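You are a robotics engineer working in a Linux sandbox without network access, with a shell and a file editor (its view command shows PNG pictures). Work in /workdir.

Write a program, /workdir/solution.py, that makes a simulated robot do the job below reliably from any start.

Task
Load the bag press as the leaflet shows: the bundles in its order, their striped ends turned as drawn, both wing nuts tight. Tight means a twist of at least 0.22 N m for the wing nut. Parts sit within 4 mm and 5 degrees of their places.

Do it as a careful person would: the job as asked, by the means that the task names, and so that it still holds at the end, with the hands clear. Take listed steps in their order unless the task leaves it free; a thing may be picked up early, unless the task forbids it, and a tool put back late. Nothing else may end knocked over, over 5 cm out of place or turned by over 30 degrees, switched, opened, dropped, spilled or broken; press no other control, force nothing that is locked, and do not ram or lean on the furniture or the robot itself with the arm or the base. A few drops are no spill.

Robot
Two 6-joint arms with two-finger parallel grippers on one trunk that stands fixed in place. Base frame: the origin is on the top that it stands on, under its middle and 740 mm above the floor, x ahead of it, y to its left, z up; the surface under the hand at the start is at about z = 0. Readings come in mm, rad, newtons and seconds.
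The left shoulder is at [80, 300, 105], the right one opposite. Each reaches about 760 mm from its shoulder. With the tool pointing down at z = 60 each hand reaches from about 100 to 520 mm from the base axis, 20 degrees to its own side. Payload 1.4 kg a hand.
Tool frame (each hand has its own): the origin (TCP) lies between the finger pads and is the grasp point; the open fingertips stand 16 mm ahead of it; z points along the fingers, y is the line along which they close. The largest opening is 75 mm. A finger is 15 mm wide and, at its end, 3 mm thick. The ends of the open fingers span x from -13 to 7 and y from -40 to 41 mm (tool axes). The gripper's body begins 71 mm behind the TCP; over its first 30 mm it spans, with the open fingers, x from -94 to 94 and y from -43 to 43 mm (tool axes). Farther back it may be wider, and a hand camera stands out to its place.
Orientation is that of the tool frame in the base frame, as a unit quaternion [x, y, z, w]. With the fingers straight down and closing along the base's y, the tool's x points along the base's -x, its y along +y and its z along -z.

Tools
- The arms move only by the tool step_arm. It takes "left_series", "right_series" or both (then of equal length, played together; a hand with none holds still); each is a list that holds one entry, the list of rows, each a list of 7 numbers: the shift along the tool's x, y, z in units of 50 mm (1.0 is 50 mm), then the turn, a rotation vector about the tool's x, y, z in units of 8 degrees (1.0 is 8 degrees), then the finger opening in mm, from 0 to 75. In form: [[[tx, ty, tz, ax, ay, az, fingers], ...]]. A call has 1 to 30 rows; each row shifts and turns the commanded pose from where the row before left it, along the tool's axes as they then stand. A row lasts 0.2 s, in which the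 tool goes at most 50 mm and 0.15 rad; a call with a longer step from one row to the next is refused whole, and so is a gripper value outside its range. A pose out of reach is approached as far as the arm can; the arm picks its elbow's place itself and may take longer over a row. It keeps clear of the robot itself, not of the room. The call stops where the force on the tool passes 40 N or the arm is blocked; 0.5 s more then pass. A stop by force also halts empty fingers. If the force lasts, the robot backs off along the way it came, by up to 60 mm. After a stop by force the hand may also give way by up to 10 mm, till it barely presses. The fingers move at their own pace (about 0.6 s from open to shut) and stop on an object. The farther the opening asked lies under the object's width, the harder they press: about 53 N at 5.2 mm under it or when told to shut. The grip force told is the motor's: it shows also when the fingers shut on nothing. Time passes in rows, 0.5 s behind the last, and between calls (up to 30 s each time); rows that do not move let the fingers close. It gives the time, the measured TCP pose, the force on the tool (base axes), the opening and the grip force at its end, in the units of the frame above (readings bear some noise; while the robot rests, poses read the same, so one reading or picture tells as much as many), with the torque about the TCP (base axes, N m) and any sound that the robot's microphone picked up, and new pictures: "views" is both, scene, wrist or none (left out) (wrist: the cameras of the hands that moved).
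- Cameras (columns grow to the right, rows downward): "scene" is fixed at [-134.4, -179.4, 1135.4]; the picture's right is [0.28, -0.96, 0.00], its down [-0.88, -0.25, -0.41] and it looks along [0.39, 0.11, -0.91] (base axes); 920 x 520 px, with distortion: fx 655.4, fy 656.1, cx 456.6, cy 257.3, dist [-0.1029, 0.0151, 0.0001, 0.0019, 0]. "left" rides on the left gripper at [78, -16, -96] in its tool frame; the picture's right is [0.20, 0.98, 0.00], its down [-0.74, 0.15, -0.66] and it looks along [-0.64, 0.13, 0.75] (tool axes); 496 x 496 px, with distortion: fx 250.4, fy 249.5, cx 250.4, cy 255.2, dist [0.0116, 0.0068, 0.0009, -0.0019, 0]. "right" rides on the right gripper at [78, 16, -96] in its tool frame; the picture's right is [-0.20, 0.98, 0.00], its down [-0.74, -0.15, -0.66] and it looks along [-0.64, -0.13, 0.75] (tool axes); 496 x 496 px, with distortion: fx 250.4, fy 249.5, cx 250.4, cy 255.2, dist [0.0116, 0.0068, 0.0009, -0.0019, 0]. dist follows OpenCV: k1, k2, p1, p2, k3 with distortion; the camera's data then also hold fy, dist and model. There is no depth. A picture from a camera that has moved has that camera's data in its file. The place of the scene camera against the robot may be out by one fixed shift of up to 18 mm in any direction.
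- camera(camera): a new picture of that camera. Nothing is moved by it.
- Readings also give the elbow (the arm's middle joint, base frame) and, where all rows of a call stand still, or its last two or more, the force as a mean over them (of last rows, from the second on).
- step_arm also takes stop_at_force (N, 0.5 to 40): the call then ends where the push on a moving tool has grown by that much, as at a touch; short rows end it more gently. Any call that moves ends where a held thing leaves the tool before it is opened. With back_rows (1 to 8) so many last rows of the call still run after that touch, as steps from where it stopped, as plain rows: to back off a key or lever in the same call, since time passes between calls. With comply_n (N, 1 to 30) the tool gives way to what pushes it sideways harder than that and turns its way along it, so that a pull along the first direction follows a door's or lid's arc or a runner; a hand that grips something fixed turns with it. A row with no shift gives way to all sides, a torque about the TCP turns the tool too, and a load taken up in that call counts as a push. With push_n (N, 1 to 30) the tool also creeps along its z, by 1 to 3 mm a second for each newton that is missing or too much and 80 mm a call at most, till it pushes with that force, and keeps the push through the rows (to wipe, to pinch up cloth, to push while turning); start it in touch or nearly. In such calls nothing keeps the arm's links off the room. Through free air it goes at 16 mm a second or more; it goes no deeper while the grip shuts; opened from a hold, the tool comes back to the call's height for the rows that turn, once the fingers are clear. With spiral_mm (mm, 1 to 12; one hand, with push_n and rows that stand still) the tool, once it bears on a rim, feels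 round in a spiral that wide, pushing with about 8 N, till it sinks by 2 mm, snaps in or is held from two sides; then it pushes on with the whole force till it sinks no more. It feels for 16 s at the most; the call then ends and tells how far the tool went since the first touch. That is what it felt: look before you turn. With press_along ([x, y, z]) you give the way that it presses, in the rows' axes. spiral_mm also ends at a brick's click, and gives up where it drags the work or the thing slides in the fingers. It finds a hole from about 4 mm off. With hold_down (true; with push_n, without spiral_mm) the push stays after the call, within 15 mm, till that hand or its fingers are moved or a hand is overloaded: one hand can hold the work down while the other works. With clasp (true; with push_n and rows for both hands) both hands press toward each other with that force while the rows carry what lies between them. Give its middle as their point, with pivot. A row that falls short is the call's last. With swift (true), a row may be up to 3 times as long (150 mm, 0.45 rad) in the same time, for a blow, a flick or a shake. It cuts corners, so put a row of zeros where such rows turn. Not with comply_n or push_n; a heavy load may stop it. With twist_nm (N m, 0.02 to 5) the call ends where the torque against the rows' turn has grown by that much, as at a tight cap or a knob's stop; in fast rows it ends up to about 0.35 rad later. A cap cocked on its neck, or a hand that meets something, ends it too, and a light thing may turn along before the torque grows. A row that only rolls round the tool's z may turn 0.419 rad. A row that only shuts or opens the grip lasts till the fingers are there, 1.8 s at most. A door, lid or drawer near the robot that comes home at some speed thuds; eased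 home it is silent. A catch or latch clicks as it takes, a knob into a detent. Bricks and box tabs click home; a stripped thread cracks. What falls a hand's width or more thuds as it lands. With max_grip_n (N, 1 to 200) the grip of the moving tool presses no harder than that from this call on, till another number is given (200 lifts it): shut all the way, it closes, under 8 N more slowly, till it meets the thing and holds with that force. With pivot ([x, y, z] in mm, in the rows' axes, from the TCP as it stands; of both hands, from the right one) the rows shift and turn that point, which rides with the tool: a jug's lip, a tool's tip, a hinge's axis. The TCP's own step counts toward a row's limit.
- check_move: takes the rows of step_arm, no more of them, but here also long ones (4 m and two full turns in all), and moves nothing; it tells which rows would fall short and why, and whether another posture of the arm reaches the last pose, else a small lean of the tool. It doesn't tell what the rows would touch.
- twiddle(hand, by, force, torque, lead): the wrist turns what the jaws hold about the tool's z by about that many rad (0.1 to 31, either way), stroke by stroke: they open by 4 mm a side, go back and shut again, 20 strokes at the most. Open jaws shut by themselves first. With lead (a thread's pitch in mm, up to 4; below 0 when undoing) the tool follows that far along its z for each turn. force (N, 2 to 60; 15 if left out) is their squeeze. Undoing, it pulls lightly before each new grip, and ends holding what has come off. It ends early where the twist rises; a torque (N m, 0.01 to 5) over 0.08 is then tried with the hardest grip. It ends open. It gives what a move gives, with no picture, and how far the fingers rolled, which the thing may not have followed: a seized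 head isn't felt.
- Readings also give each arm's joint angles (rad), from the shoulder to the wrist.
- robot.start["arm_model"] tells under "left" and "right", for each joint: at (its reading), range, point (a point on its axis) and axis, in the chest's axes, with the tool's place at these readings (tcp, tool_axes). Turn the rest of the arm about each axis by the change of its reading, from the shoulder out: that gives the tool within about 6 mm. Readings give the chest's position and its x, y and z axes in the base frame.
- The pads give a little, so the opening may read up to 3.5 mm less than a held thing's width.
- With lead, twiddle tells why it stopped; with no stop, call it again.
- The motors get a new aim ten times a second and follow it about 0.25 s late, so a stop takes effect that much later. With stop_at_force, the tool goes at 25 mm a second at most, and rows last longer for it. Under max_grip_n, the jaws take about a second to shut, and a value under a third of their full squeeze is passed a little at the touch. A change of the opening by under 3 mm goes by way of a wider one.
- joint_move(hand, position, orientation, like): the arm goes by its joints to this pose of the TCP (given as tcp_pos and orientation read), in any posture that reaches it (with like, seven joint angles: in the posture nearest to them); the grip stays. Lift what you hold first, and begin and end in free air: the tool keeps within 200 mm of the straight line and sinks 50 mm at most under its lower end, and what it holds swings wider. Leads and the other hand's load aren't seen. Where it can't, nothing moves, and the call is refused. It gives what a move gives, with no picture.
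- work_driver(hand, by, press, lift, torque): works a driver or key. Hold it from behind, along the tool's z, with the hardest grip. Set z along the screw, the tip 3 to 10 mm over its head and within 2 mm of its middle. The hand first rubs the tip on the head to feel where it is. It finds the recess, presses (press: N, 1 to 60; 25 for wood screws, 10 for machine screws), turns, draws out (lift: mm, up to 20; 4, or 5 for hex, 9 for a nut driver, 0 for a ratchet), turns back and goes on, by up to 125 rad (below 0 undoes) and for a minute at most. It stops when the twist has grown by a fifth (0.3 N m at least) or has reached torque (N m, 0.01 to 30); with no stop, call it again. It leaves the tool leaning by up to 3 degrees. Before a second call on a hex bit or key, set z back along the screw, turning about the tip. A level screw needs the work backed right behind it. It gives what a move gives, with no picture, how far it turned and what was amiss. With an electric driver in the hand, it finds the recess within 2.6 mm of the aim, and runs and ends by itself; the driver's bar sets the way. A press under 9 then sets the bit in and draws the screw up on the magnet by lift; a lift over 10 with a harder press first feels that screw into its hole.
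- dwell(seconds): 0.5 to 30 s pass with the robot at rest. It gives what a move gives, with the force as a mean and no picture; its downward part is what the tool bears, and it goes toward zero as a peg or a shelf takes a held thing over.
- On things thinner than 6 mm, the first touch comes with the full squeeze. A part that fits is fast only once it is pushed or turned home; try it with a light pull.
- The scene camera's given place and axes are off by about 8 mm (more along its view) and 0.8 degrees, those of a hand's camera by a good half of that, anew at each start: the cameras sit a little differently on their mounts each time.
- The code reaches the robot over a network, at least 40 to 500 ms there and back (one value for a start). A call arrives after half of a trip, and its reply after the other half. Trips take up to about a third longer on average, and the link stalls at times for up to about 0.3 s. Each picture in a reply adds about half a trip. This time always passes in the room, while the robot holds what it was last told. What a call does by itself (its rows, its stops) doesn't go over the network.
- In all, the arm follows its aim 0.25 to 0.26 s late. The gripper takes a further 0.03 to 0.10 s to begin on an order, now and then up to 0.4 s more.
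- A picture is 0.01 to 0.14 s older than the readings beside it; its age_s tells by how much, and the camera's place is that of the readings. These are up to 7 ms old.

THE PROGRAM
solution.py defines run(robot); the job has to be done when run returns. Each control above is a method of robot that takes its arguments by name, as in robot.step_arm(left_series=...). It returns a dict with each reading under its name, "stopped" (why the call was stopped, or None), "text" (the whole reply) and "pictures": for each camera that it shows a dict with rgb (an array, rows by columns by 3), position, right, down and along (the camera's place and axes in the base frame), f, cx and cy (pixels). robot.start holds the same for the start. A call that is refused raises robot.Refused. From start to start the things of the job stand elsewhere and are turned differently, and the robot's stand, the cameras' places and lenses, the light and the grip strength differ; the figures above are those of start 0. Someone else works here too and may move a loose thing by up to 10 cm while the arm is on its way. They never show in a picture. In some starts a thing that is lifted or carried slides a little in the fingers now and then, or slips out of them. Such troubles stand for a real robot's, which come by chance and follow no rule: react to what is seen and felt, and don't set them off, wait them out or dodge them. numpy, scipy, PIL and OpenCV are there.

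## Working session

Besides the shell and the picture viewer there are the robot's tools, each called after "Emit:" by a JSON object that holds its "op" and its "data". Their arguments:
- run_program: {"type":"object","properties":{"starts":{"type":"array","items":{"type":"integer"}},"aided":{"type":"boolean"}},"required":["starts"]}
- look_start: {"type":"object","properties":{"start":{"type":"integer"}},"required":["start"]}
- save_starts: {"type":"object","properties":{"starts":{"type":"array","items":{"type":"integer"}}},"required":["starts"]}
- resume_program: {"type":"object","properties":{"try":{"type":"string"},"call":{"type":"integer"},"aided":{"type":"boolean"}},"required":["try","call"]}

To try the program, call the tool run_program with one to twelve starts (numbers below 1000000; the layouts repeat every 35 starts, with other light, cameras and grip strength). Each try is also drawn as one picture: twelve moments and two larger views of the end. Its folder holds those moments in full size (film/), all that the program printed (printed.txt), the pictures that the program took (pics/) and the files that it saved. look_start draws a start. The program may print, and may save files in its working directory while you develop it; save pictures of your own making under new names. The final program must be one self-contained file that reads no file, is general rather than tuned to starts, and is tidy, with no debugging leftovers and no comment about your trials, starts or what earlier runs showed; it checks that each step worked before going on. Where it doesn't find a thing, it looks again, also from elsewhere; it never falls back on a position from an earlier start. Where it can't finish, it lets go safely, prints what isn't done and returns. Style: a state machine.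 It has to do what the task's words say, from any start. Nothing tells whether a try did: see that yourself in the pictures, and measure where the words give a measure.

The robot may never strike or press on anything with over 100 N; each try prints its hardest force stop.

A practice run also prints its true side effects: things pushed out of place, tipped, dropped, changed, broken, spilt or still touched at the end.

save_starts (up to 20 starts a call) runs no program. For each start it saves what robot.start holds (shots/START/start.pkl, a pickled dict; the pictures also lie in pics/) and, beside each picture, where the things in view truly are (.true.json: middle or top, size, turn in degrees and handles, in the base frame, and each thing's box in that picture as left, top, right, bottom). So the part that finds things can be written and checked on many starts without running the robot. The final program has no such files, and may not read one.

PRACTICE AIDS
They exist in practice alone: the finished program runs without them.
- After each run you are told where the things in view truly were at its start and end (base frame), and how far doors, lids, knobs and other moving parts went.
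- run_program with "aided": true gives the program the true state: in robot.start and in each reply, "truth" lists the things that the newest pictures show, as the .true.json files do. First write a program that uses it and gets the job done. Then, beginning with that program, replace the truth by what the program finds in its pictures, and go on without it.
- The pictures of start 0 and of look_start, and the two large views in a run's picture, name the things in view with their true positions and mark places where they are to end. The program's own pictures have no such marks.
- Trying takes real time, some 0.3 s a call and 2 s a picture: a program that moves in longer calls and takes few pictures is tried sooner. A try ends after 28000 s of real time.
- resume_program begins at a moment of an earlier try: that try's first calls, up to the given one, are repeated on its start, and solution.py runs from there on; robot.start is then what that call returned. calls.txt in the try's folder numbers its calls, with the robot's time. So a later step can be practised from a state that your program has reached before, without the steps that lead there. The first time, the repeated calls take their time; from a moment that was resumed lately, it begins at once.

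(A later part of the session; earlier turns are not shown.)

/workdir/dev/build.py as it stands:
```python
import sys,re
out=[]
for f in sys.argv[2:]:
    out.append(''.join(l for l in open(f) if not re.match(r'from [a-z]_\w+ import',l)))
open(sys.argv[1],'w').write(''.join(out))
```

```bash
        self.look(nut)
        yaws = np.arange(self.yaw_start, self.yaw_end, -DEG)
        askew = abs(wrap(yaws - yaw_of(nut.pose), np.pi))
        yaw = yaws[((askew < 20 * DEG) | (askew > 83 * DEG)).argmax()]
        tools = self.nut_grasp(np.linspace(self.yaw, yaw, int(abs(yaw - self.yaw) / 0.125) + 2)[1:])
        arm.relax()
        arm.run(arm.model.joints(tools))
        arm.relax()
        self.yaw = yaw
        arm.grip(0)
        if not -6 < arm.reading('gripper_width') - span('nut', inv(nut.pose) @ tools[-1]) < 3:
            self.world.doubt(nut, [0, 0, 0, 0, 0, 0.4])
            raise Setback('the fingers missed the nut')
        self.world.place(nut, nut.pose, ON_STACK, arm.side)
        return self.stroke

    def turn_nut(self, angles, **options):
        before = self.arm.tool
        reply = self.arm.shove(self.screwing(angles), **options)
        self.yaw += yaw_of(self.arm.tool @ inv(before))
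        return reply

    def stroke(self):
        """Turn the nut clockwise as far as the arm reaches, or till the twist rises."""
        rows = int((self.yaw - self.yaw_end) / (6 * DEG)) + 1
        if self.turn_nut(np.linspace(0, self.yaw_end - self.yaw, rows + 1)[1:], twist_nm=0.35)['stopped']:
            return self.tighten
        self.let_go_of_nut(AROUND_WINGS)
        return self.regrip

    def tighten(self):
        """Go on in small steps till the twist is well over what is asked, and let go without turning back."""
        arm, nut = self.arm, self.part
        while arm.reading('ft_torque')[2] < TIGHT_READING and self.yaw > self.yaw_end:
            self.turn_nut(np.array([-1, -2, -2]) * DEG)
        tight = arm.reading('ft_torque')[2] >= TIGHT_READING
        self.let_go_of_nut(AROUND_WINGS)
        if not tight:
            return self.regrip
        self.look(nut)
        if nut.pose[2, 3] > NUT_HOME + 2:
            raise Setback('the nut sticks before it is down')
        arm.line(shift(z=15) @ arm.tool)
        self.to_tighten.pop(0)
        return self.next_step

    # Trouble and the end.

    def recover(self):
        """Get clear, work out where the part is, and take up the step again."""
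        raise NotImplementedError

    def give_up(self):
        return None

    def finish(self):
        for side in (self.arm.side, other(self.arm.side)):
            self.park(side)
        print('The press is loaded and both nuts are tight.')
        return None


def run(robot):
    Job(robot).run()
E
python - <<'E'
p='/workdir/src/e_world.py'; s=open(p).read()
s=s.replace('''    def model(self, side''','''    def turn_round(self, thing):
        """Describe a thing that looks the same from both ends from its other end."""
        change = np.zeros(len(self.cov))
        change[self.block[thing]][5] = np.pi
        self.accept(change, self.cov)

    def model(self, side''',1)
open(p,'w').write(s)
E
cat > dev/z_debug.py <<'E'


# ---- development harness ----
import time, pickle, traceback, builtins
np.set_printoptions(precision=1, suppress=True, linewidth=200)
OUT = open('out.txt', 'w'); TRUTH = {}; COUNT = [0]; SHOWN = []
KIND = {'press board': 'board', 'top beam': 'beam', 'spacer sleeve': 'sleeve', 'thick washer': 'washer', 'wing nut': 'nut', 'blotting paper ream': 'ream'}
def say(*a): builtins.print(*a, file=OUT, flush=True)
def print(*a):
    say('PRINT', *a)
    if not str(a[0]).startswith('The leaflet shows: orange striped to the right, purple striped to the left, pink striped to the right'): builtins.print(*a)
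def overlay(w, shot):
    im = (255 * (np.clip(shot.rgb[..., ::-1], 0, 255) / 255) ** .8).astype(np.uint8).copy()
    th = [t for t in w.things if t.pose is not None]
    if th:
        z = np.zeros(len(w.cov)); o, p, a, t = w.outlines(shot, th, z)
        if len(o):
            for u in shot.project(apply(w.in_view(shot, th, z)[o], p[:, None])[:, 0]): cv2.circle(im, tuple((u * 8).round().astype(int).tolist()), 5, (0, 0, 255), -1, cv2.LINE_AA, 3)
    return im
_note, _see, _find, _shoot, _run = Job.note, World.see, World.find, Job.shoot, Arm.run
def note(s, r):
    if r is not getattr(s, 'reply', None): COUNT[0] += 1
    if r.get('truth') and r.get('pictures'): TRUTH['now'] = r['truth']
    return _note(s, r)
def shoot(s, camera):
    x = _shoot(s, camera); x.n = COUNT[0] - 1; return x
def see(w, shot, things=None):
    before = {t: (t.hold if t.hand else t.pose) for t in w.things}; g = _see(w, shot, things)
    if things is None:
        o = []
        for t, a in g.items():
            if a.length > 20 and (not a.confirmed or t is JOB[0].part):
                o.append(f'{str(t)[:3]}{"!" if a.refuted else "" if a.confirmed else "?"}({a.length:.0f},{a.found:.2f},{a.bare:.2f})')
        t = JOB[0].part; d = ''
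        if t and before.get(t) is not None and t.pose is not None:
            d = untwist(before[t] @ inv(t.hold) if t.hand else inv(before[t]) @ t.pose) * [1, 1, 1, 57, 57, 57]
            d = f'{d} sd {np.sqrt(np.diag(w.cov)[w.block[t]].clip(0)) * [1, 1, 1, 57, 57, 57]}'
        say('   see', shot.n, shot.camera, sum(a.confirmed for a in g.values()), *o, d)
        cv2.imwrite(f'v{shot.n:04d}.jpg', overlay(w, shot))
    return g
def find(w, shots, t):
    ok = _find(w, shots, t)
    if not ok or JOB[0].steps: say('   find', t, len(shots), t.pose[:2, 3] if ok else None)
    return ok
def arun(a, postures, **kw):
    try: return _run(a, postures, **kw)
    finally:
        r = a.job.reply; t = a.load
        say('     .', COUNT[0] - 1, a.side[0], len(postures), 'at', (t.pose if t else a.tool)[:3, 3], 'lag', a.tool[:3, 3] - a.model.tool(np.array(postures[-1]))[:3, 3], 'F', np.array(a.reading('force')), 'Mz', a.reading('ft_torque')[2], 'w', a.reading('gripper_width'), r['stopped'] or '')
Job.note, World.see, World.find, Job.shoot, Arm.run = note, see, find, shoot, arun
def rel(job, t):
    """the part in the press frame: estimated, and true if aided"""
    e = untwist(inv(job.world.press.pose) @ t.pose) * [1, 1, 1, 57, 57, 57]
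    c = [x for x in TRUTH.get('now', []) if KIND.get(x['name'], x['name']) == str(t)]
    c = min(c, key=lambda x: norm(np.array(x['centre']) - t.pose[:3, 3])) if c else None
    return f'{t} {t.pose[:3, 3]} rel {e}' + (f' true {c["centre"]} {c["yaw"]} {c["tilt"]} {c["foot_top_z"][0]}' if c else '')
def traced(name, f):
    def g(s):
        t = s.part
        say(name.upper(), COUNT[0] - 1, 't', s.reply['t'], 'cpu %.0f' % time.process_time(), rel(s, t) if t and t.pose is not None else '')
        if name == 'approach': c = s.carry; say('   carry', c.side, c.final, untwist(inv(DOWN) @ c.hold) * [1, 1, 1, 57, 57, 57], c.goal[:3, 3], 'roll %.0f' % (c.roll / DEG))
        if name in ('plan', 'reach_nut'): snapshot(s, name)
        return f(s)
    g.__name__ = name; return g
def snapshot(s, name):
    keep = {k: v for k, v in s.__dict__.items() if k not in ('robot', 'arms', 'arm', 'shots', 'reply')}
    dump = lambda o: {k: v for k, v in o.__dict__.items()}
    pickle.dump(dict(errors=s.world.errors, cov=s.world.cov, things=[(t.pose, t.fitted) for t in s.world.things], left=len(s.steps), q={k: a.joints for k, a in s.arms.items()}), open(f's{COUNT[0] - 1:04d}.pkl', 'wb'))
for _n in 'begin survey read_leaflet search next_step plan approach take bring thread lower release start_nut reach_nut regrip stroke tighten recover give_up finish'.split():
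    if hasattr(Job, _n): setattr(Job, _n, traced(_n, getattr(Job, _n)))
JOB = []
def run(robot):
    JOB.append(Job(robot))
    try: JOB[0].run()
    except Exception:
        say(traceback.format_exc()); builtins.print('CRASH', traceback.format_exc()[-300:])
    builtins.print('t', JOB[0].reply['t'], 'cpu %.0f' % time.process_time())
E
cat > dev/mk.sh <<'E'
#!/bin/bash
# mk.sh [final]: build solution.py
cd /workdir
if [ "$1" = final ]; then python dev/build.py solution.py src/[a-h]_*.py; else python dev/build.py solution.py src/[a-h]_*.py dev/z_debug.py "$@"; fi
python -m py_compile solution.py && wc -l solution.py
E
bash dev/mk.sh
```

```text
1630 solution.py
```

Emit:
{"op": "run_program", "data": {"starts": [0], "aided": true}}

```text
start 0: the program crashed; ended at 8 s after 3 calls; force stops 0; side effects: none; picture: runs/026_start0/film.png
truly, at the start (base frame, mm): orange bundle middle [385.0, 299.0, 10.0], turned -3.0 degrees; press board middle [247.0, -235.0, 5.0], turned -179.0 degrees; purple bundle middle [289.0, 188.0, 10.0], turned 12.0 degrees; press board middle [413.0, -356.0, 5.0], turned 6.0 degrees; pink bundle middle [268.0, 394.0, 10.0], turned -168.0 degrees; top beam middle [298.0, -488.0, 9.0], turned -162.0 degrees; spacer sleeve middle [421.0, -54.0, 15.0], turned 66.0 degrees; spacer sleeve middle [412.0, 217.0, 15.0], turned -18.0 degrees; thick washer middle [97.0, -145.0, 4.0], turned -83.0 degrees; thick washer middle [175.0, 31.0, 4.0], turned 167.0 degrees; wing nut middle [211.0, 96.0, 13.0], turned -10.0 degrees; wing nut middle [243.0, -143.0, 13.0], turned 100.0 degrees; blotting paper ream middle [650.0, 440.0, 15.0], turned -88.0 degrees; leaflet middle [595.0, -1.0, 133.0], turned -99.0 degrees
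truly, at the end (base frame, mm): orange bundle middle [385.0, 299.0, 10.0], turned -3.0 degrees; press board middle [247.0, -235.0, 5.0], turned -179.0 degrees; purple bundle middle [289.0, 188.0, 10.0], turned 12.0 degrees; press board middle [413.0, -356.0, 5.0], turned 6.0 degrees; pink bundle middle [268.0, 394.0, 10.0], turned -168.0 degrees; top beam middle [298.0, -488.0, 9.0], turned -162.0 degrees; spacer sleeve middle [421.0, -54.0, 15.0], turned 66.0 degrees; spacer sleeve middle [412.0, 217.0, 15.0], turned -18.0 degrees; thick washer middle [97.0, -145.0, 4.0], turned -83.0 degrees; thick washer middle [175.0, 31.0, 4.0], turned 167.0 degrees; wing nut middle [211.0, 96.0, 13.0], turned -10.0 degrees; wing nut middle [243.0, -143.0, 13.0], turned 100.0 degrees
CRASH {side: read_joints(reply, side) for side in SIDES})
                             ~~~~~~~~~~~^^^^^^^^^^^^^
  File "solution.py", line 202, in read_joints
    j, sign = reply[side + '_joint angles'], -1 if side == 'left' else 1
              ~~~~~^^^^^^^^^^^^^^^^^^^^^^^^
KeyError: 'left_joint angles'

Traceback (most recent call last):
  File "solution.py", line 1630, in run
    builtins.print('t', JOB[0].reply['t'], 'cpu %.0f' % time.process_time())
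                        ~~~~~~~~~~~~^^^^^
KeyError: 't'
```

```bash
cd /workdir; cat dev/mk.sh; wc -l src/*.py dev/z_debug.py; cat src/a_geometry.py src/b_kinematics.py
```

```text
#!/bin/bash
# mk.sh [final]: build solution.py
cd /workdir
if [ "$1" = final ]; then python dev/build.py solution.py src/[a-h]_*.py; else python dev/build.py solution.py src/[a-h]_*.py dev/z_debug.py "$@"; fi
python -m py_compile solution.py && wc -l solution.py
  110 src/a_geometry.py
   98 src/b_kinematics.py
  182 src/c_shapes.py
   81 src/d_pictures.py
  265 src/e_world.py
  250 src/f_planning.py
  110 src/g_arms.py
  464 src/h_job.py
   77 dev/z_debug.py
 1637 total
import itertools

import cv2
import numpy as np
from scipy.sparse.csgraph import dijkstra
from scipy.spatial import ConvexHull
from scipy.spatial.transform import Rotation

# ------------------------------------------------------------------------------------------
# Geometry.  Lengths are in mm, angles in rad; a pose is a 4 x 4 matrix, or a stack of them.
# ------------------------------------------------------------------------------------------

DEG = np.pi / 180
UP = np.array([0., 0., 1.])


def shift(x=0., y=0., z=0.):
    x, y, z = np.broadcast_arrays(x, y, z)
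    T = np.tile(np.eye(4), x.shape + (1, 1))
    T[..., :3, 3] = np.stack([x, y, z], -1)
    return T


def spin(axis, angle):
    """The turn about the x (0), y (1) or z (2) axis."""
    i, j = (axis + 1) % 3, (axis + 2) % 3
    T = np.tile(np.eye(4), np.shape(angle) + (1, 1))
    T[..., i, i] = T[..., j, j] = np.cos(angle)
    T[..., j, i] = np.sin(angle)
    T[..., i, j] = -np.sin(angle)
    return T


def flat(x, y, yaw, z=0.):
    return shift(x, y, z) @ spin(2, yaw)


def pose(R, p):
    T = np.eye(4)
    T[:3, :3], T[:3, 3] = R, p
    return T


def twist(v):
    """The pose of a shift v[:3] and a rotation vector v[3:]."""
    return pose(cv2.Rodrigues(np.array(v[3:], float))[0], v[:3])


def untwist(T):
    return np.r_[T[:3, 3], Rotation.from_matrix(T[:3, :3]).as_rotvec()]


def inv(T):
    out = np.zeros_like(T)
    out[..., :3, :3] = np.swapaxes(T[..., :3, :3], -1, -2)
    out[..., :3, 3:] = -out[..., :3, :3] @ T[..., :3, 3:]
    out[..., 3, 3] = 1
    return out


def apply(T, points):
    return np.asarray(points, float) @ np.swapaxes(T[..., :3, :3], -1, -2) + (T[:3, 3] if T.ndim == 2 else T[..., None, :3, 3])


def norm(v):
    return np.linalg.norm(v, axis=-1)


def unit(v):
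    return v / (norm(v)[..., None] + 1e-12)


def wrap(angle, period=2 * np.pi):
    return (angle + period / 2) % period - period / 2


def yaw_of(T):
    return np.arctan2(T[1, 0], T[0, 0])


def lean_of(T):
    return np.arccos(np.clip(T[2, 2], -1, 1))


def gap(A, B):
    """The distance and the angle between two poses."""
    v = untwist(inv(A) @ B)
    return norm(v[:3]), norm(v[3:])


def between(A, B, step, turn=0.1):
    """Poses along the straight way from A to B, without A."""
    v = untwist(inv(A) @ B)
    n = int(max(norm(v[:3]) / step, norm(v[3:]) / turn)) + 1
    return np.array([A @ twist(v * k / n) for k in range(1, n + 1)])


def grid(*axes):
    return np.array(list(itertools.product(*axes)), float)


DOWN = spin(1, np.pi)


def aim(point, yaw, tilt=0., roll=0.):
    """The tool at point, facing yaw (away from its camera), its fingers tilted forward from straight down."""
    point = np.asarray(point, float)
    return flat(point[..., 0], point[..., 1], yaw, point[..., 2]) @ spin(1, -tilt) @ spin(0, roll) @ DOWN


from a_geometry import *
# ------------------------------------------------------------------------------------------
# The arms' kinematics, and a model of how the true hand and its camera differ from the readings.
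# Joints: base yaw, shoulder, elbow, wrist pitch, wrist side, roll.
# ------------------------------------------------------------------------------------------

SIDES = ('left', 'right')
FOOT = {'left': flat(60., 300., 0.), 'right': flat(60., -300., 0.)}
CAMERA = {'left': twist([78.2, -16.3, -96.4, -0.5991, -0.4886, 1.3024]),
          'right': twist([78.3, 16.0, -95.6, -0.5146, -0.6307, 1.6906])}
SHOULDER, UPPER_ARM, FOREARM, WRIST, HAND, CRANK, ELBOW_BEND = (20., 105.), 264., 252.2, 74., 166.3, 44., 0.24
JOINT_LOW = np.array([-2.58, -1.535, 0.035, -1.535, -1.535, -2.059])
JOINT_HIGH = np.array([2.58, 2.059, 3.054, 1.535, 1.535, 2.059])


def links(q):
    """The frames of shoulder, elbow, wrist, wrist side joint and tool, from the arm's foot."""
    q = np.moveaxis(q, -1, 0)
    shoulder = spin(2, q[0]) @ shift(SHOULDER[0], 0, SHOULDER[1]) @ spin(1, q[1])
    elbow = shoulder @ shift(z=UPPER_ARM) @ spin(1, q[2] - ELBOW_BEND)
    wrist = elbow @ shift(z=FOREARM) @ spin(1, q[3] + ELBOW_BEND)
    side = wrist @ shift(z=WRIST) @ spin(0, q[4])
    return shoulder, elbow, wrist, side, side @ spin(2, q[5]) @ shift(CRANK, 0, HAND)


def joints_for(T):
    """The joints that put the tool at T, from the arm's foot; NaN where T is out of reach."""
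    W = (T @ [-CRANK, 0, -HAND, 1])[..., :3]
    yaw = np.arctan2(W[..., 1], W[..., 0])
    L = spin(2, -yaw) @ T
    pitch = np.arctan2(L[..., 0, 2], L[..., 2, 2]) % (2 * np.pi)
    side = -np.arcsin(np.clip(L[..., 1, 2], -1, 1))
    M = spin(0, -side) @ spin(1, -pitch) @ L
    r = norm(W[..., :2]) - SHOULDER[0] - WRIST * np.sin(pitch)
    h = W[..., 2] - SHOULDER[1] - WRIST * np.cos(pitch)
    c = (r * r + h * h - UPPER_ARM ** 2 - FOREARM ** 2) / (2 * UPPER_ARM * FOREARM)
    elbow = np.arccos(np.where(abs(c) <= 1, c, np.nan))
    shoulder = np.arctan2(r, h) - np.arctan2(FOREARM * np.sin(elbow), UPPER_ARM + FOREARM * np.cos(elbow))
    elbow = elbow + ELBOW_BEND
    return np.stack([yaw, shoulder, elbow, pitch - shoulder - elbow, side, np.arctan2(M[..., 1, 0], M[..., 0, 0])], -1)


def slack(q):
    """How far the joints are from their nearest limit; negative beyond it or out of reach."""
    return np.nan_to_num(np.minimum(q - JOINT_LOW, JOINT_HIGH - q).min(-1), nan=-1.)


def sweep(change):
    """About how far a change of the joints moves the hand and what it holds."""
    return norm(change * [450, 450, 400, 280, 220, 150])


def weight_on_joints(q):
    """The arm's own weight as a torque on each joint, scaled to about one."""
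    upper, fore, hand = q[..., 1], q[..., 1] + q[..., 2] - ELBOW_BEND, q[..., 1:4].sum(-1)
    wrist = np.sin(hand) * np.cos(q[..., 4])
    elbow = 2.3 * np.sin(fore) + 0.9 * wrist
    return np.stack([0 * hand, (3 * np.sin(upper) + elbow) / 5, elbow / 3, wrist, -np.cos(hand) * np.sin(q[..., 4]), 0 * hand], -1)


class ArmModel:
    """Errors of one arm: its foot's place, its joints' zeros, their sag under weight, its camera's mount,
    and a small rest that holds only near the present posture."""
    SPREAD = np.r_[0, 2, 4, 0.01, 0.02, 0, [0.05] * 6, 0, [0.015] * 4, 0, [5] * 3, [0.006] * 3, [0.4] * 3, [0.0015] * 3]

    def __init__(self, side, errors):
        self.side, self.errors = side, errors
        self.foot = FOOT[side] @ twist(errors[:6])
        self.mount = twist(errors[18:24]) @ CAMERA[side]
        self.rest = twist(errors[24:])

    def bend(self, q):
        return self.errors[6:12] + self.errors[12:18] * weight_on_joints(q)

    def frames(self, q):
        *frames, tool = (self.foot @ T for T in links(q + self.bend(q)))
        return frames + [tool @ self.rest]

    def tool(self, q):
        return self.frames(q)[-1]

    def camera(self, q):
        return self.tool(q) @ self.mount

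    def joints(self, T):
        q = true = joints_for(inv(self.foot) @ T @ inv(self.rest))
        for _ in range(2):
            q = true - self.bend(q)
        return q


def read_joints(reply, side):
    j, sign = reply[side + '_joint angles'], -1 if side == 'left' else 1
    q = np.array([sign * j[0], j[1], j[3], j[4], sign * (j[5] - np.pi / 2), sign * j[6]])
    fine = joints_for(inv(FOOT[side]) @ pose(links(q)[-1][:3, :3], reply[side + '_tcp_pos']))
    return fine if abs(fine - q).max() < 0.01 else q
```

```bash
cd /workdir; cat src/c_shapes.py src/d_pictures.py
```

```text
from b_kinematics import *
# ------------------------------------------------------------------------------------------
# Shapes, for finding things in pictures and for keeping clear of them.
# A part's frame lies in the middle of its underside, with x along its length.
# ------------------------------------------------------------------------------------------


class Solid:
    """A convex body: its face planes, and points along its edges with the two faces that meet there."""

    def __init__(self, corners, step=10., tones=0):
        hull = ConvexHull(corners)
        self.tones, self.corners, self.area = tones, hull.points[hull.vertices], hull.area
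        self.planes = np.unique(hull.equations.round(5), axis=0)
        self.middle = (hull.min_bound + hull.max_bound) / 2
        self.radius = norm(self.corners - self.middle).max()
        rows = []
        for i, k in itertools.product(range(len(hull.simplices)), range(3)):
            j = hull.neighbors[i, k]
            a, b = hull.points[np.delete(hull.simplices[i], k)]
            one, other = hull.equations[[i, j], :3]
            if i < j and one @ other < 0.9999 and norm(b - a) > 0.5:
                n = max(round(norm(b - a) / step), 1)
                along = (b - a) / n * np.sign(np.cross(one, other) @ (b - a))
                rows += [[a + (b - a) * (m + 0.5) / n, along, one, other] for m in range(n)]
        self.edge, self.along, self.face_a, self.face_b = np.swapaxes(rows, 0, 1)
        self.points = np.vstack([self.corners, self.edge])

    def distance(self, points):
        return (self.planes[:, :3] @ points.reshape(-1, 3).T + self.planes[:, 3:]).max(0).reshape(points.shape[:-1])

    def outline(self, eye):
        """Points and directions of the edges that bound the body as seen from eye."""
        a, b = (((eye - self.edge) * face).sum(1) > 0 for face in (self.face_a, self.face_b))
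        return self.edge[a != b], (self.along * np.where(a, 1, -1)[:, None])[a != b]

    def hides(self, eye, points, margin=-0.3):
        """Which points lie behind or inside the body, grown by margin."""
        outside = self.planes[:, :3] @ eye + self.planes[:, 3] - margin
        rate = (points - eye) @ self.planes[:, :3].T
        at = -outside / np.where(abs(rate) < 1e-9, 1e-9, rate)
        return np.where(rate < 0, at, 0).max(1).clip(0) < np.where(rate >= 0, at, 1).min(1).clip(max=1)


def box(x, y, z, step=10., tones=0):
    return Solid(grid(x, y, z), step, tones)


def prism(outline, z, step=10., tones=0):
    return Solid([[*p, h] for p in outline for h in z], step, tones)


def circle(radius, x=0., n=24):
    a = np.arange(n) * 2 * np.pi / n
    return np.c_[x + radius * np.cos(a), radius * np.sin(a)]


def pair(half):
    return -half, half


ROD_X, ROD_TOP, ROD_RADIUS, PRESS_TOP = 115., 176., 5., 30.
NUT_START, NUT_HOME, LEAD = 172., 163., 1.5
HEIGHT = {'bundle': 20., 'board': 9., 'beam': 18., 'sleeve': 30., 'washer': 8., 'nut': 26.}
WIDTH = {'bundle': 52., 'board': 54., 'beam': 54., 'sleeve': 22., 'washer': 34., 'nut': 21.}
LENGTH = {'bundle': 180., 'board': 270., 'beam': 280., 'sleeve': 22., 'washer': 34., 'nut': 54.}

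BULK = {kind: [box(pair(LENGTH[kind] / 2), pair(WIDTH[kind] / 2), (0, HEIGHT[kind]))] for kind in HEIGHT}
BULK.update({kind: [prism(circle(WIDTH[kind] / 2 + 0.5, n=8), (0, HEIGHT[kind]))] for kind in ('sleeve', 'washer')})
BULK['press'] = [box(pair(145), pair(45), (0, PRESS_TOP)), box(pair(165), pair(12), (0, 6))]
BULK['press'] += [prism(circle(ROD_RADIUS + 0.5, x, 6), (PRESS_TOP, ROD_TOP)) for x in pair(ROD_X)]
BULK['ream'] = [box(pair(150), pair(100), (0, 30), 20)]
BULK['leaflet'] = [Solid([[x, y, z] for y in pair(211) for x, z in ((-1, 0), (195, 0), (147, 267), (160, 267))], 20)]

TRUNK = [(np.eye(4), solid) for solid in (
    prism(circle(52, n=12), (0, 50), 20), prism(circle(36, n=8), (50, 105), 20),
    Solid([[*p, z] for x, z in ((0, 105), (-100, 700)) for p in circle(22, x, 6)], 20))]
TRUNK += [(FOOT[side], solid) for side in SIDES
          for solid in (box(pair(46), pair(110), (-10, 32), 20), prism(circle(46, n=8), (0, 140), 20))]
LINK_BULK = [box(pair(36), pair(42), (-35, 300), 30), box((-75, 36), pair(38), (-35, 285), 30),
             box((-106, 36), pair(33), (-10, 106), 20)]


def hand_bulk(side):
    y = CAMERA[side][1, 3]
    lens = apply(pose(CAMERA[side][:3, :3], [85, y, -110]), grid(*[pair(12.5)] * 3))
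    stalk = np.vstack([[x, u, z] + grid([0], pair(5), pair(5)) for x, u, z in ((-14, 0, -123), (80, y, -112))])
    return [box((-96, 7), pair(48), (-84, -58)), box((-100, -70), pair(15), (-108, -84)),
            prism(circle(33, -CRANK, 6), (-200, -84), 20), Solid(lens), Solid(stalk)]


def mirrored(corners):
    """A left finger's body and its mirror image, each with the way that it slides to open."""
    return [(sign, Solid(np.array(corners) * [1, sign, 1])) for sign in (1, -1)]


HAND_BULK = {side: hand_bulk(side) for side in SIDES}
FINGER_BULK = mirrored([(7, 0, 16), (-6, 0, 16), (7, 3.5, 16), (-6, 3.5, 16), (7, 0, -42), (-95, 0, -42), (7, 22, -42), (-95, 14, -42)])
FINGER_BULK += mirrored([(x, y, z) for x, y in ((7, 0), (7, 35), (-95, 0), (-95, 27)) for z in (-66, -39)])


def body_of(side, frames, opening):
    """The poses and solids of an arm's links, hand and fingers."""
    tool = frames[-1]
    return (list(zip(frames, LINK_BULK)) + [(tool, solid) for solid in HAND_BULK[side]]
            + [(tool @ shift(y=sign * opening / 2), solid) for sign, solid in FINGER_BULK])


def separation(T, solid, U, other, limit):
    """The gaps between a solid at the poses T and another at U, where they are under limit."""
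    M = inv(U) @ T
    gaps = np.full(len(M), float(limit))
    near = other.distance(apply(M, solid.middle[None])[:, 0]) < solid.radius + limit
    if near.any():
        near[near] = solid.distance(apply(inv(M[near]), other.middle[None])[:, 0]) < other.radius + limit
    if near.any():
        gaps[near] = np.minimum(other.distance(apply(M[near], solid.points)).min(1),
                                solid.distance(apply(inv(M[near]), other.points)).min(1)).clip(max=limit)
    return gaps


TONES = {'table': [(-.18, -.13, 100), (-.2, -.14, 72)], 'grey': [(.02, -.02, 180), (0., -.01, 105)],
         'black': [(-.01, -.02, 65), (-.07, -.05, 50), (-.17, -.14, 36), (0., -.05, 25)], 'pine': [(.21, -.37, 145), (.2, -.44, 110)],
         'oak': [(.32, -.3, 90), (.22, -.3, 48), (.36, -.4, 70)], 'orange': [(.58, -.77, 115), (.48, -.62, 130)],
         'purple': [(.35, .6, 105), (.22, .36, 130)], 'pink': [(.44, .15, 145), (.3, .1, 165)],
         'brass': [(.15, -.6, 90), (.02, -.55, 55), (.12, -.9, 60), (.2, -.75, 130)]}
TONE = {name: 1 << k for k, name in enumerate([*TONES, 'hole'])}
COLOURS = ('orange', 'purple', 'pink')
WOOD, PLAIN = TONE['pine'] | TONE['oak'], TONE['grey'] | TONE['black']


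def on_leaflet(places):
    """Points of the leaning sheet, from how far they lie to the right of its middle and up from its lower edge."""
    return np.asarray(places) @ [[0, -1, 0], [np.cos(60 * DEG), 0, np.sin(60 * DEG)]]


def looks(kind, colour):
    """The coloured solids that make up a thing's picture."""
    def hole(radius, x=0., z=HEIGHT.get(kind)):
        return prism(circle(radius, x, 16), (z - 0.02, z), tones=TONE['hole'])

    if kind == 'bundle':
        flap = [(x, y) for x, half in ((-17.5, 26), (-74, 26), (-90, 10)) for y in pair(half)]
        return [box(pair(17.5), pair(26), (0, 20), 6, TONE[colour]), box((65, 77), pair(25.5), (19.98, 20), 6, TONE[colour]),
                box((17.5, 90), pair(26), (0, 20), 6, PLAIN), prism(flap, (0, 20), 6, PLAIN)]
    if kind in ('board', 'beam'):
        return [Solid(BULK[kind][0].corners, 6, TONE['pine' if kind == 'board' else 'oak']), hole(6, ROD_X), hole(6, -ROD_X)]
    if kind == 'sleeve':
        return [prism(circle(11), (0, 30), 3, TONE['black'])]
    if kind == 'washer':
        return [prism(circle(16.5), (7.98, 8), 3, PLAIN)]
    if kind == 'nut':
        wing = [(9, 2), (19, 5), (24, 10), (27, 17), (26, 22), (24, 26), (17, 24), (9, 12)]
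        return [prism(circle(10.5), (0, 13), 3, TONE['brass'])] + [
            Solid([(sign * x, y, z) for x, z in wing for y in pair(2.5)], 3, TONE['brass']) for sign in (1, -1)]
    if kind == 'press':
        base = [grid(pair(145 - bevel), pair(45 - bevel), [z]) for bevel, z in ((2, 0), (0, 2), (0, 27), (3, PRESS_TOP))]
        return [Solid(np.vstack(base), 8, TONE['oak'])] + [
            Solid([[*p, z] for less, z in ((0, PRESS_TOP), (0, ROD_TOP - 1), (1, ROD_TOP)) for p in circle(ROD_RADIUS - less, x)], 6, PLAIN)
            for x in pair(ROD_X)]
    if kind == 'leaflet':
        base = [(-197, 216), (-185, 229), (-109, 216), (-109, 208), (-118, 196), (-197, 210)]
        prints = (base, WOOD), (grid((112, 192), (35, 60)), WOOD), (grid(pair(211), (0, 303)), TONE['grey'])
        return [Solid(np.vstack([on_leaflet(outline), on_leaflet(outline) + [0.1, 0, 0]]), 12, tones) for outline, tones in prints]
    return [box(x, pair(100), (0, 30), 15, tones) for x, tones in ((pair(20), WOOD), ((20, 150), PLAIN), ((-150, -20), PLAIN))]


class Thing:
    """Something on the table.  Its pose is None while it is not known where it is."""

    def __init__(self, kind, colour=None):
        self.kind, self.colour, self.looks = kind, colour, looks(kind, colour)
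        self.pose = self.hand = self.hold = None
        self.fitted, self.round = kind == 'press', kind in ('sleeve', 'washer')

    def __str__(self):
        return f'{self.colour} {self.kind}' if self.colour else self.kind

    def bulk(self):
        return [] if self.pose is None else [(self.pose, solid) for solid in BULK[self.kind]]


from c_shapes import *
# ------------------------------------------------------------------------------------------
# Pictures.  Each pixel gets one of TONES by its log(red / green), log(blue / green) and brightness.
# ------------------------------------------------------------------------------------------

TABLE_RGB = np.float32([95, 115, 101])


def chroma(rgb, blur):
    smooth = cv2.GaussianBlur(rgb, (0, 0), blur) + 2
    return np.log(smooth[..., 0] / smooth[..., 1]), np.log(smooth[..., 2] / smooth[..., 1]), smooth.mean(2)


class Shot:
    """One picture, balanced on the table's green, with the arms' readings beside it."""

    def __init__(self, reply, camera):
        picture = reply['pictures'][camera]
        self.camera, self.dist = camera, np.array(picture['dist'], float)
        self.focal, self.centre = np.array([picture['f'], picture['fy']]), np.array([picture['cx'], picture['cy']])
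        axes = np.array([picture['right'], picture['down'], picture['along']]).T
        self.given = pose(Rotation.from_matrix(axes).as_matrix(), picture['position'])
        self.joints = {side: read_joints(reply, side) for side in SIDES}
        self.opening = {side: reply[side + '_gripper_width'] for side in SIDES}
        rgb = np.float32(picture['rgb'])
        red, blue, light = chroma(rgb, 1.)
        green = (red + blue < -0.22) & (red < -0.07) & (blue > -0.4) & (light > 30)
        self.rgb = rgb * (TABLE_RGB / np.median(rgb[green], 0)) if green.sum() > 500 else rgb
        self.size = np.array(rgb.shape[1::-1])
        red, blue, light = chroma(self.rgb, 0.8)
        light = np.log(light)
        misfit = [np.min([(red - a) ** 2 + 0.5 * (blue - b) ** 2 + 0.03 * (light - np.float32(np.log(c))) ** 2 for a, b, c in samples], 0)
                  for samples in TONES.values()]
        self.tones = (1 << np.argmin(misfit, 0)).astype(np.uint16)
        self.tones[[0, -1]] = self.tones[:, [0, -1]] = 0

    def project(self, points):
        """Pixels of points given in the camera's frame."""
        x, y = (np.clip(points[..., k] / points[..., 2].clip(1e-3), -1.3, 1.3) for k in (0, 1))
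        k1, k2, p1, p2, k3 = self.dist
        r = x * x + y * y
        scale = 1 + r * (k1 + r * (k2 + r * k3)) + 2 * (p1 * y + p2 * x)
        return np.stack([x * scale + p2 * r, y * scale + p1 * r], -1) * self.focal + self.centre

    def rays(self, pixels):
        flat_pixels = cv2.undistortPoints(((pixels - self.centre) / self.focal)[:, None], np.eye(3), self.dist)[:, 0]
        return np.c_[flat_pixels, np.ones(len(pixels))]

    def shows(self, points, border=5):
        pixels = self.project(points)
        return (points[..., 2] > 15) & (pixels > border).all(-1) & (pixels < self.size - border - 1).all(-1)

    def tone(self, pixels):
        """The tones at pixels; 0 outside the picture."""
        index = (pixels + 0.5).astype(int).clip(0, self.size - 1)
        return self.tones[index[..., 1], index[..., 0]]

    def colour(self, pixels):
        return cv2.remap(self.rgb, np.float32(pixels), None, cv2.INTER_LINEAR, borderMode=cv2.BORDER_REPLICATE)

    def find_edges(self, pixels, normals, tones, reach):
        """How far out along each normal lies an edge with the given tones on its inner side; NaN for none."""
        steps = int(2 * min(2.5 * reach.max(), 30)) + 4
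        offsets = np.arange(-steps, steps + 1) / 2
        line = pixels[:, None] + offsets[:, None] * normals[:, None]
        aside = normals[:, None, ::-1] * [1, -1]
        profile = sum(self.colour(line + k * aside) for k in (-1, 0, 1)) / 3
        contrast = norm(profile[:, 6:-2] - profile[:, 2:-6])
        seen, light, tones = self.tone(line), profile.sum(2), tones[:, None]
        inner, outer = seen[:, :-8], seen[:, 8:]
        fits = np.where(tones == TONE['hole'], light[:, :-8] < 0.75 * light[:, 8:],
                        (inner & np.where(tones & WOOD, WOOD | TONE['brass'], tones) > 0) & (outer & tones == 0))
        fits &= (inner > 0) & (outer > 0) & (contrast > 10) & (abs(offsets[4:-4]) < 2.5 * reach[:, None])
        merit = (fits * np.minimum(contrast, 50) * np.exp(-0.5 * (offsets[4:-4] / reach[:, None]) ** 2))[:, 1:-1]
        before, here, after = contrast[:, :-2], contrast[:, 1:-1], contrast[:, 2:]
        merit *= (here >= before) & (here >= after)
        best = np.arange(len(pixels)), merit.argmax(1)
        fine = 0.25 * (before - after)[best] / np.minimum((before - 2 * here + after)[best], -1e-6)
        return np.where(merit[best] > 0, offsets[5:-5][best[1]] + fine, np.nan)
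```

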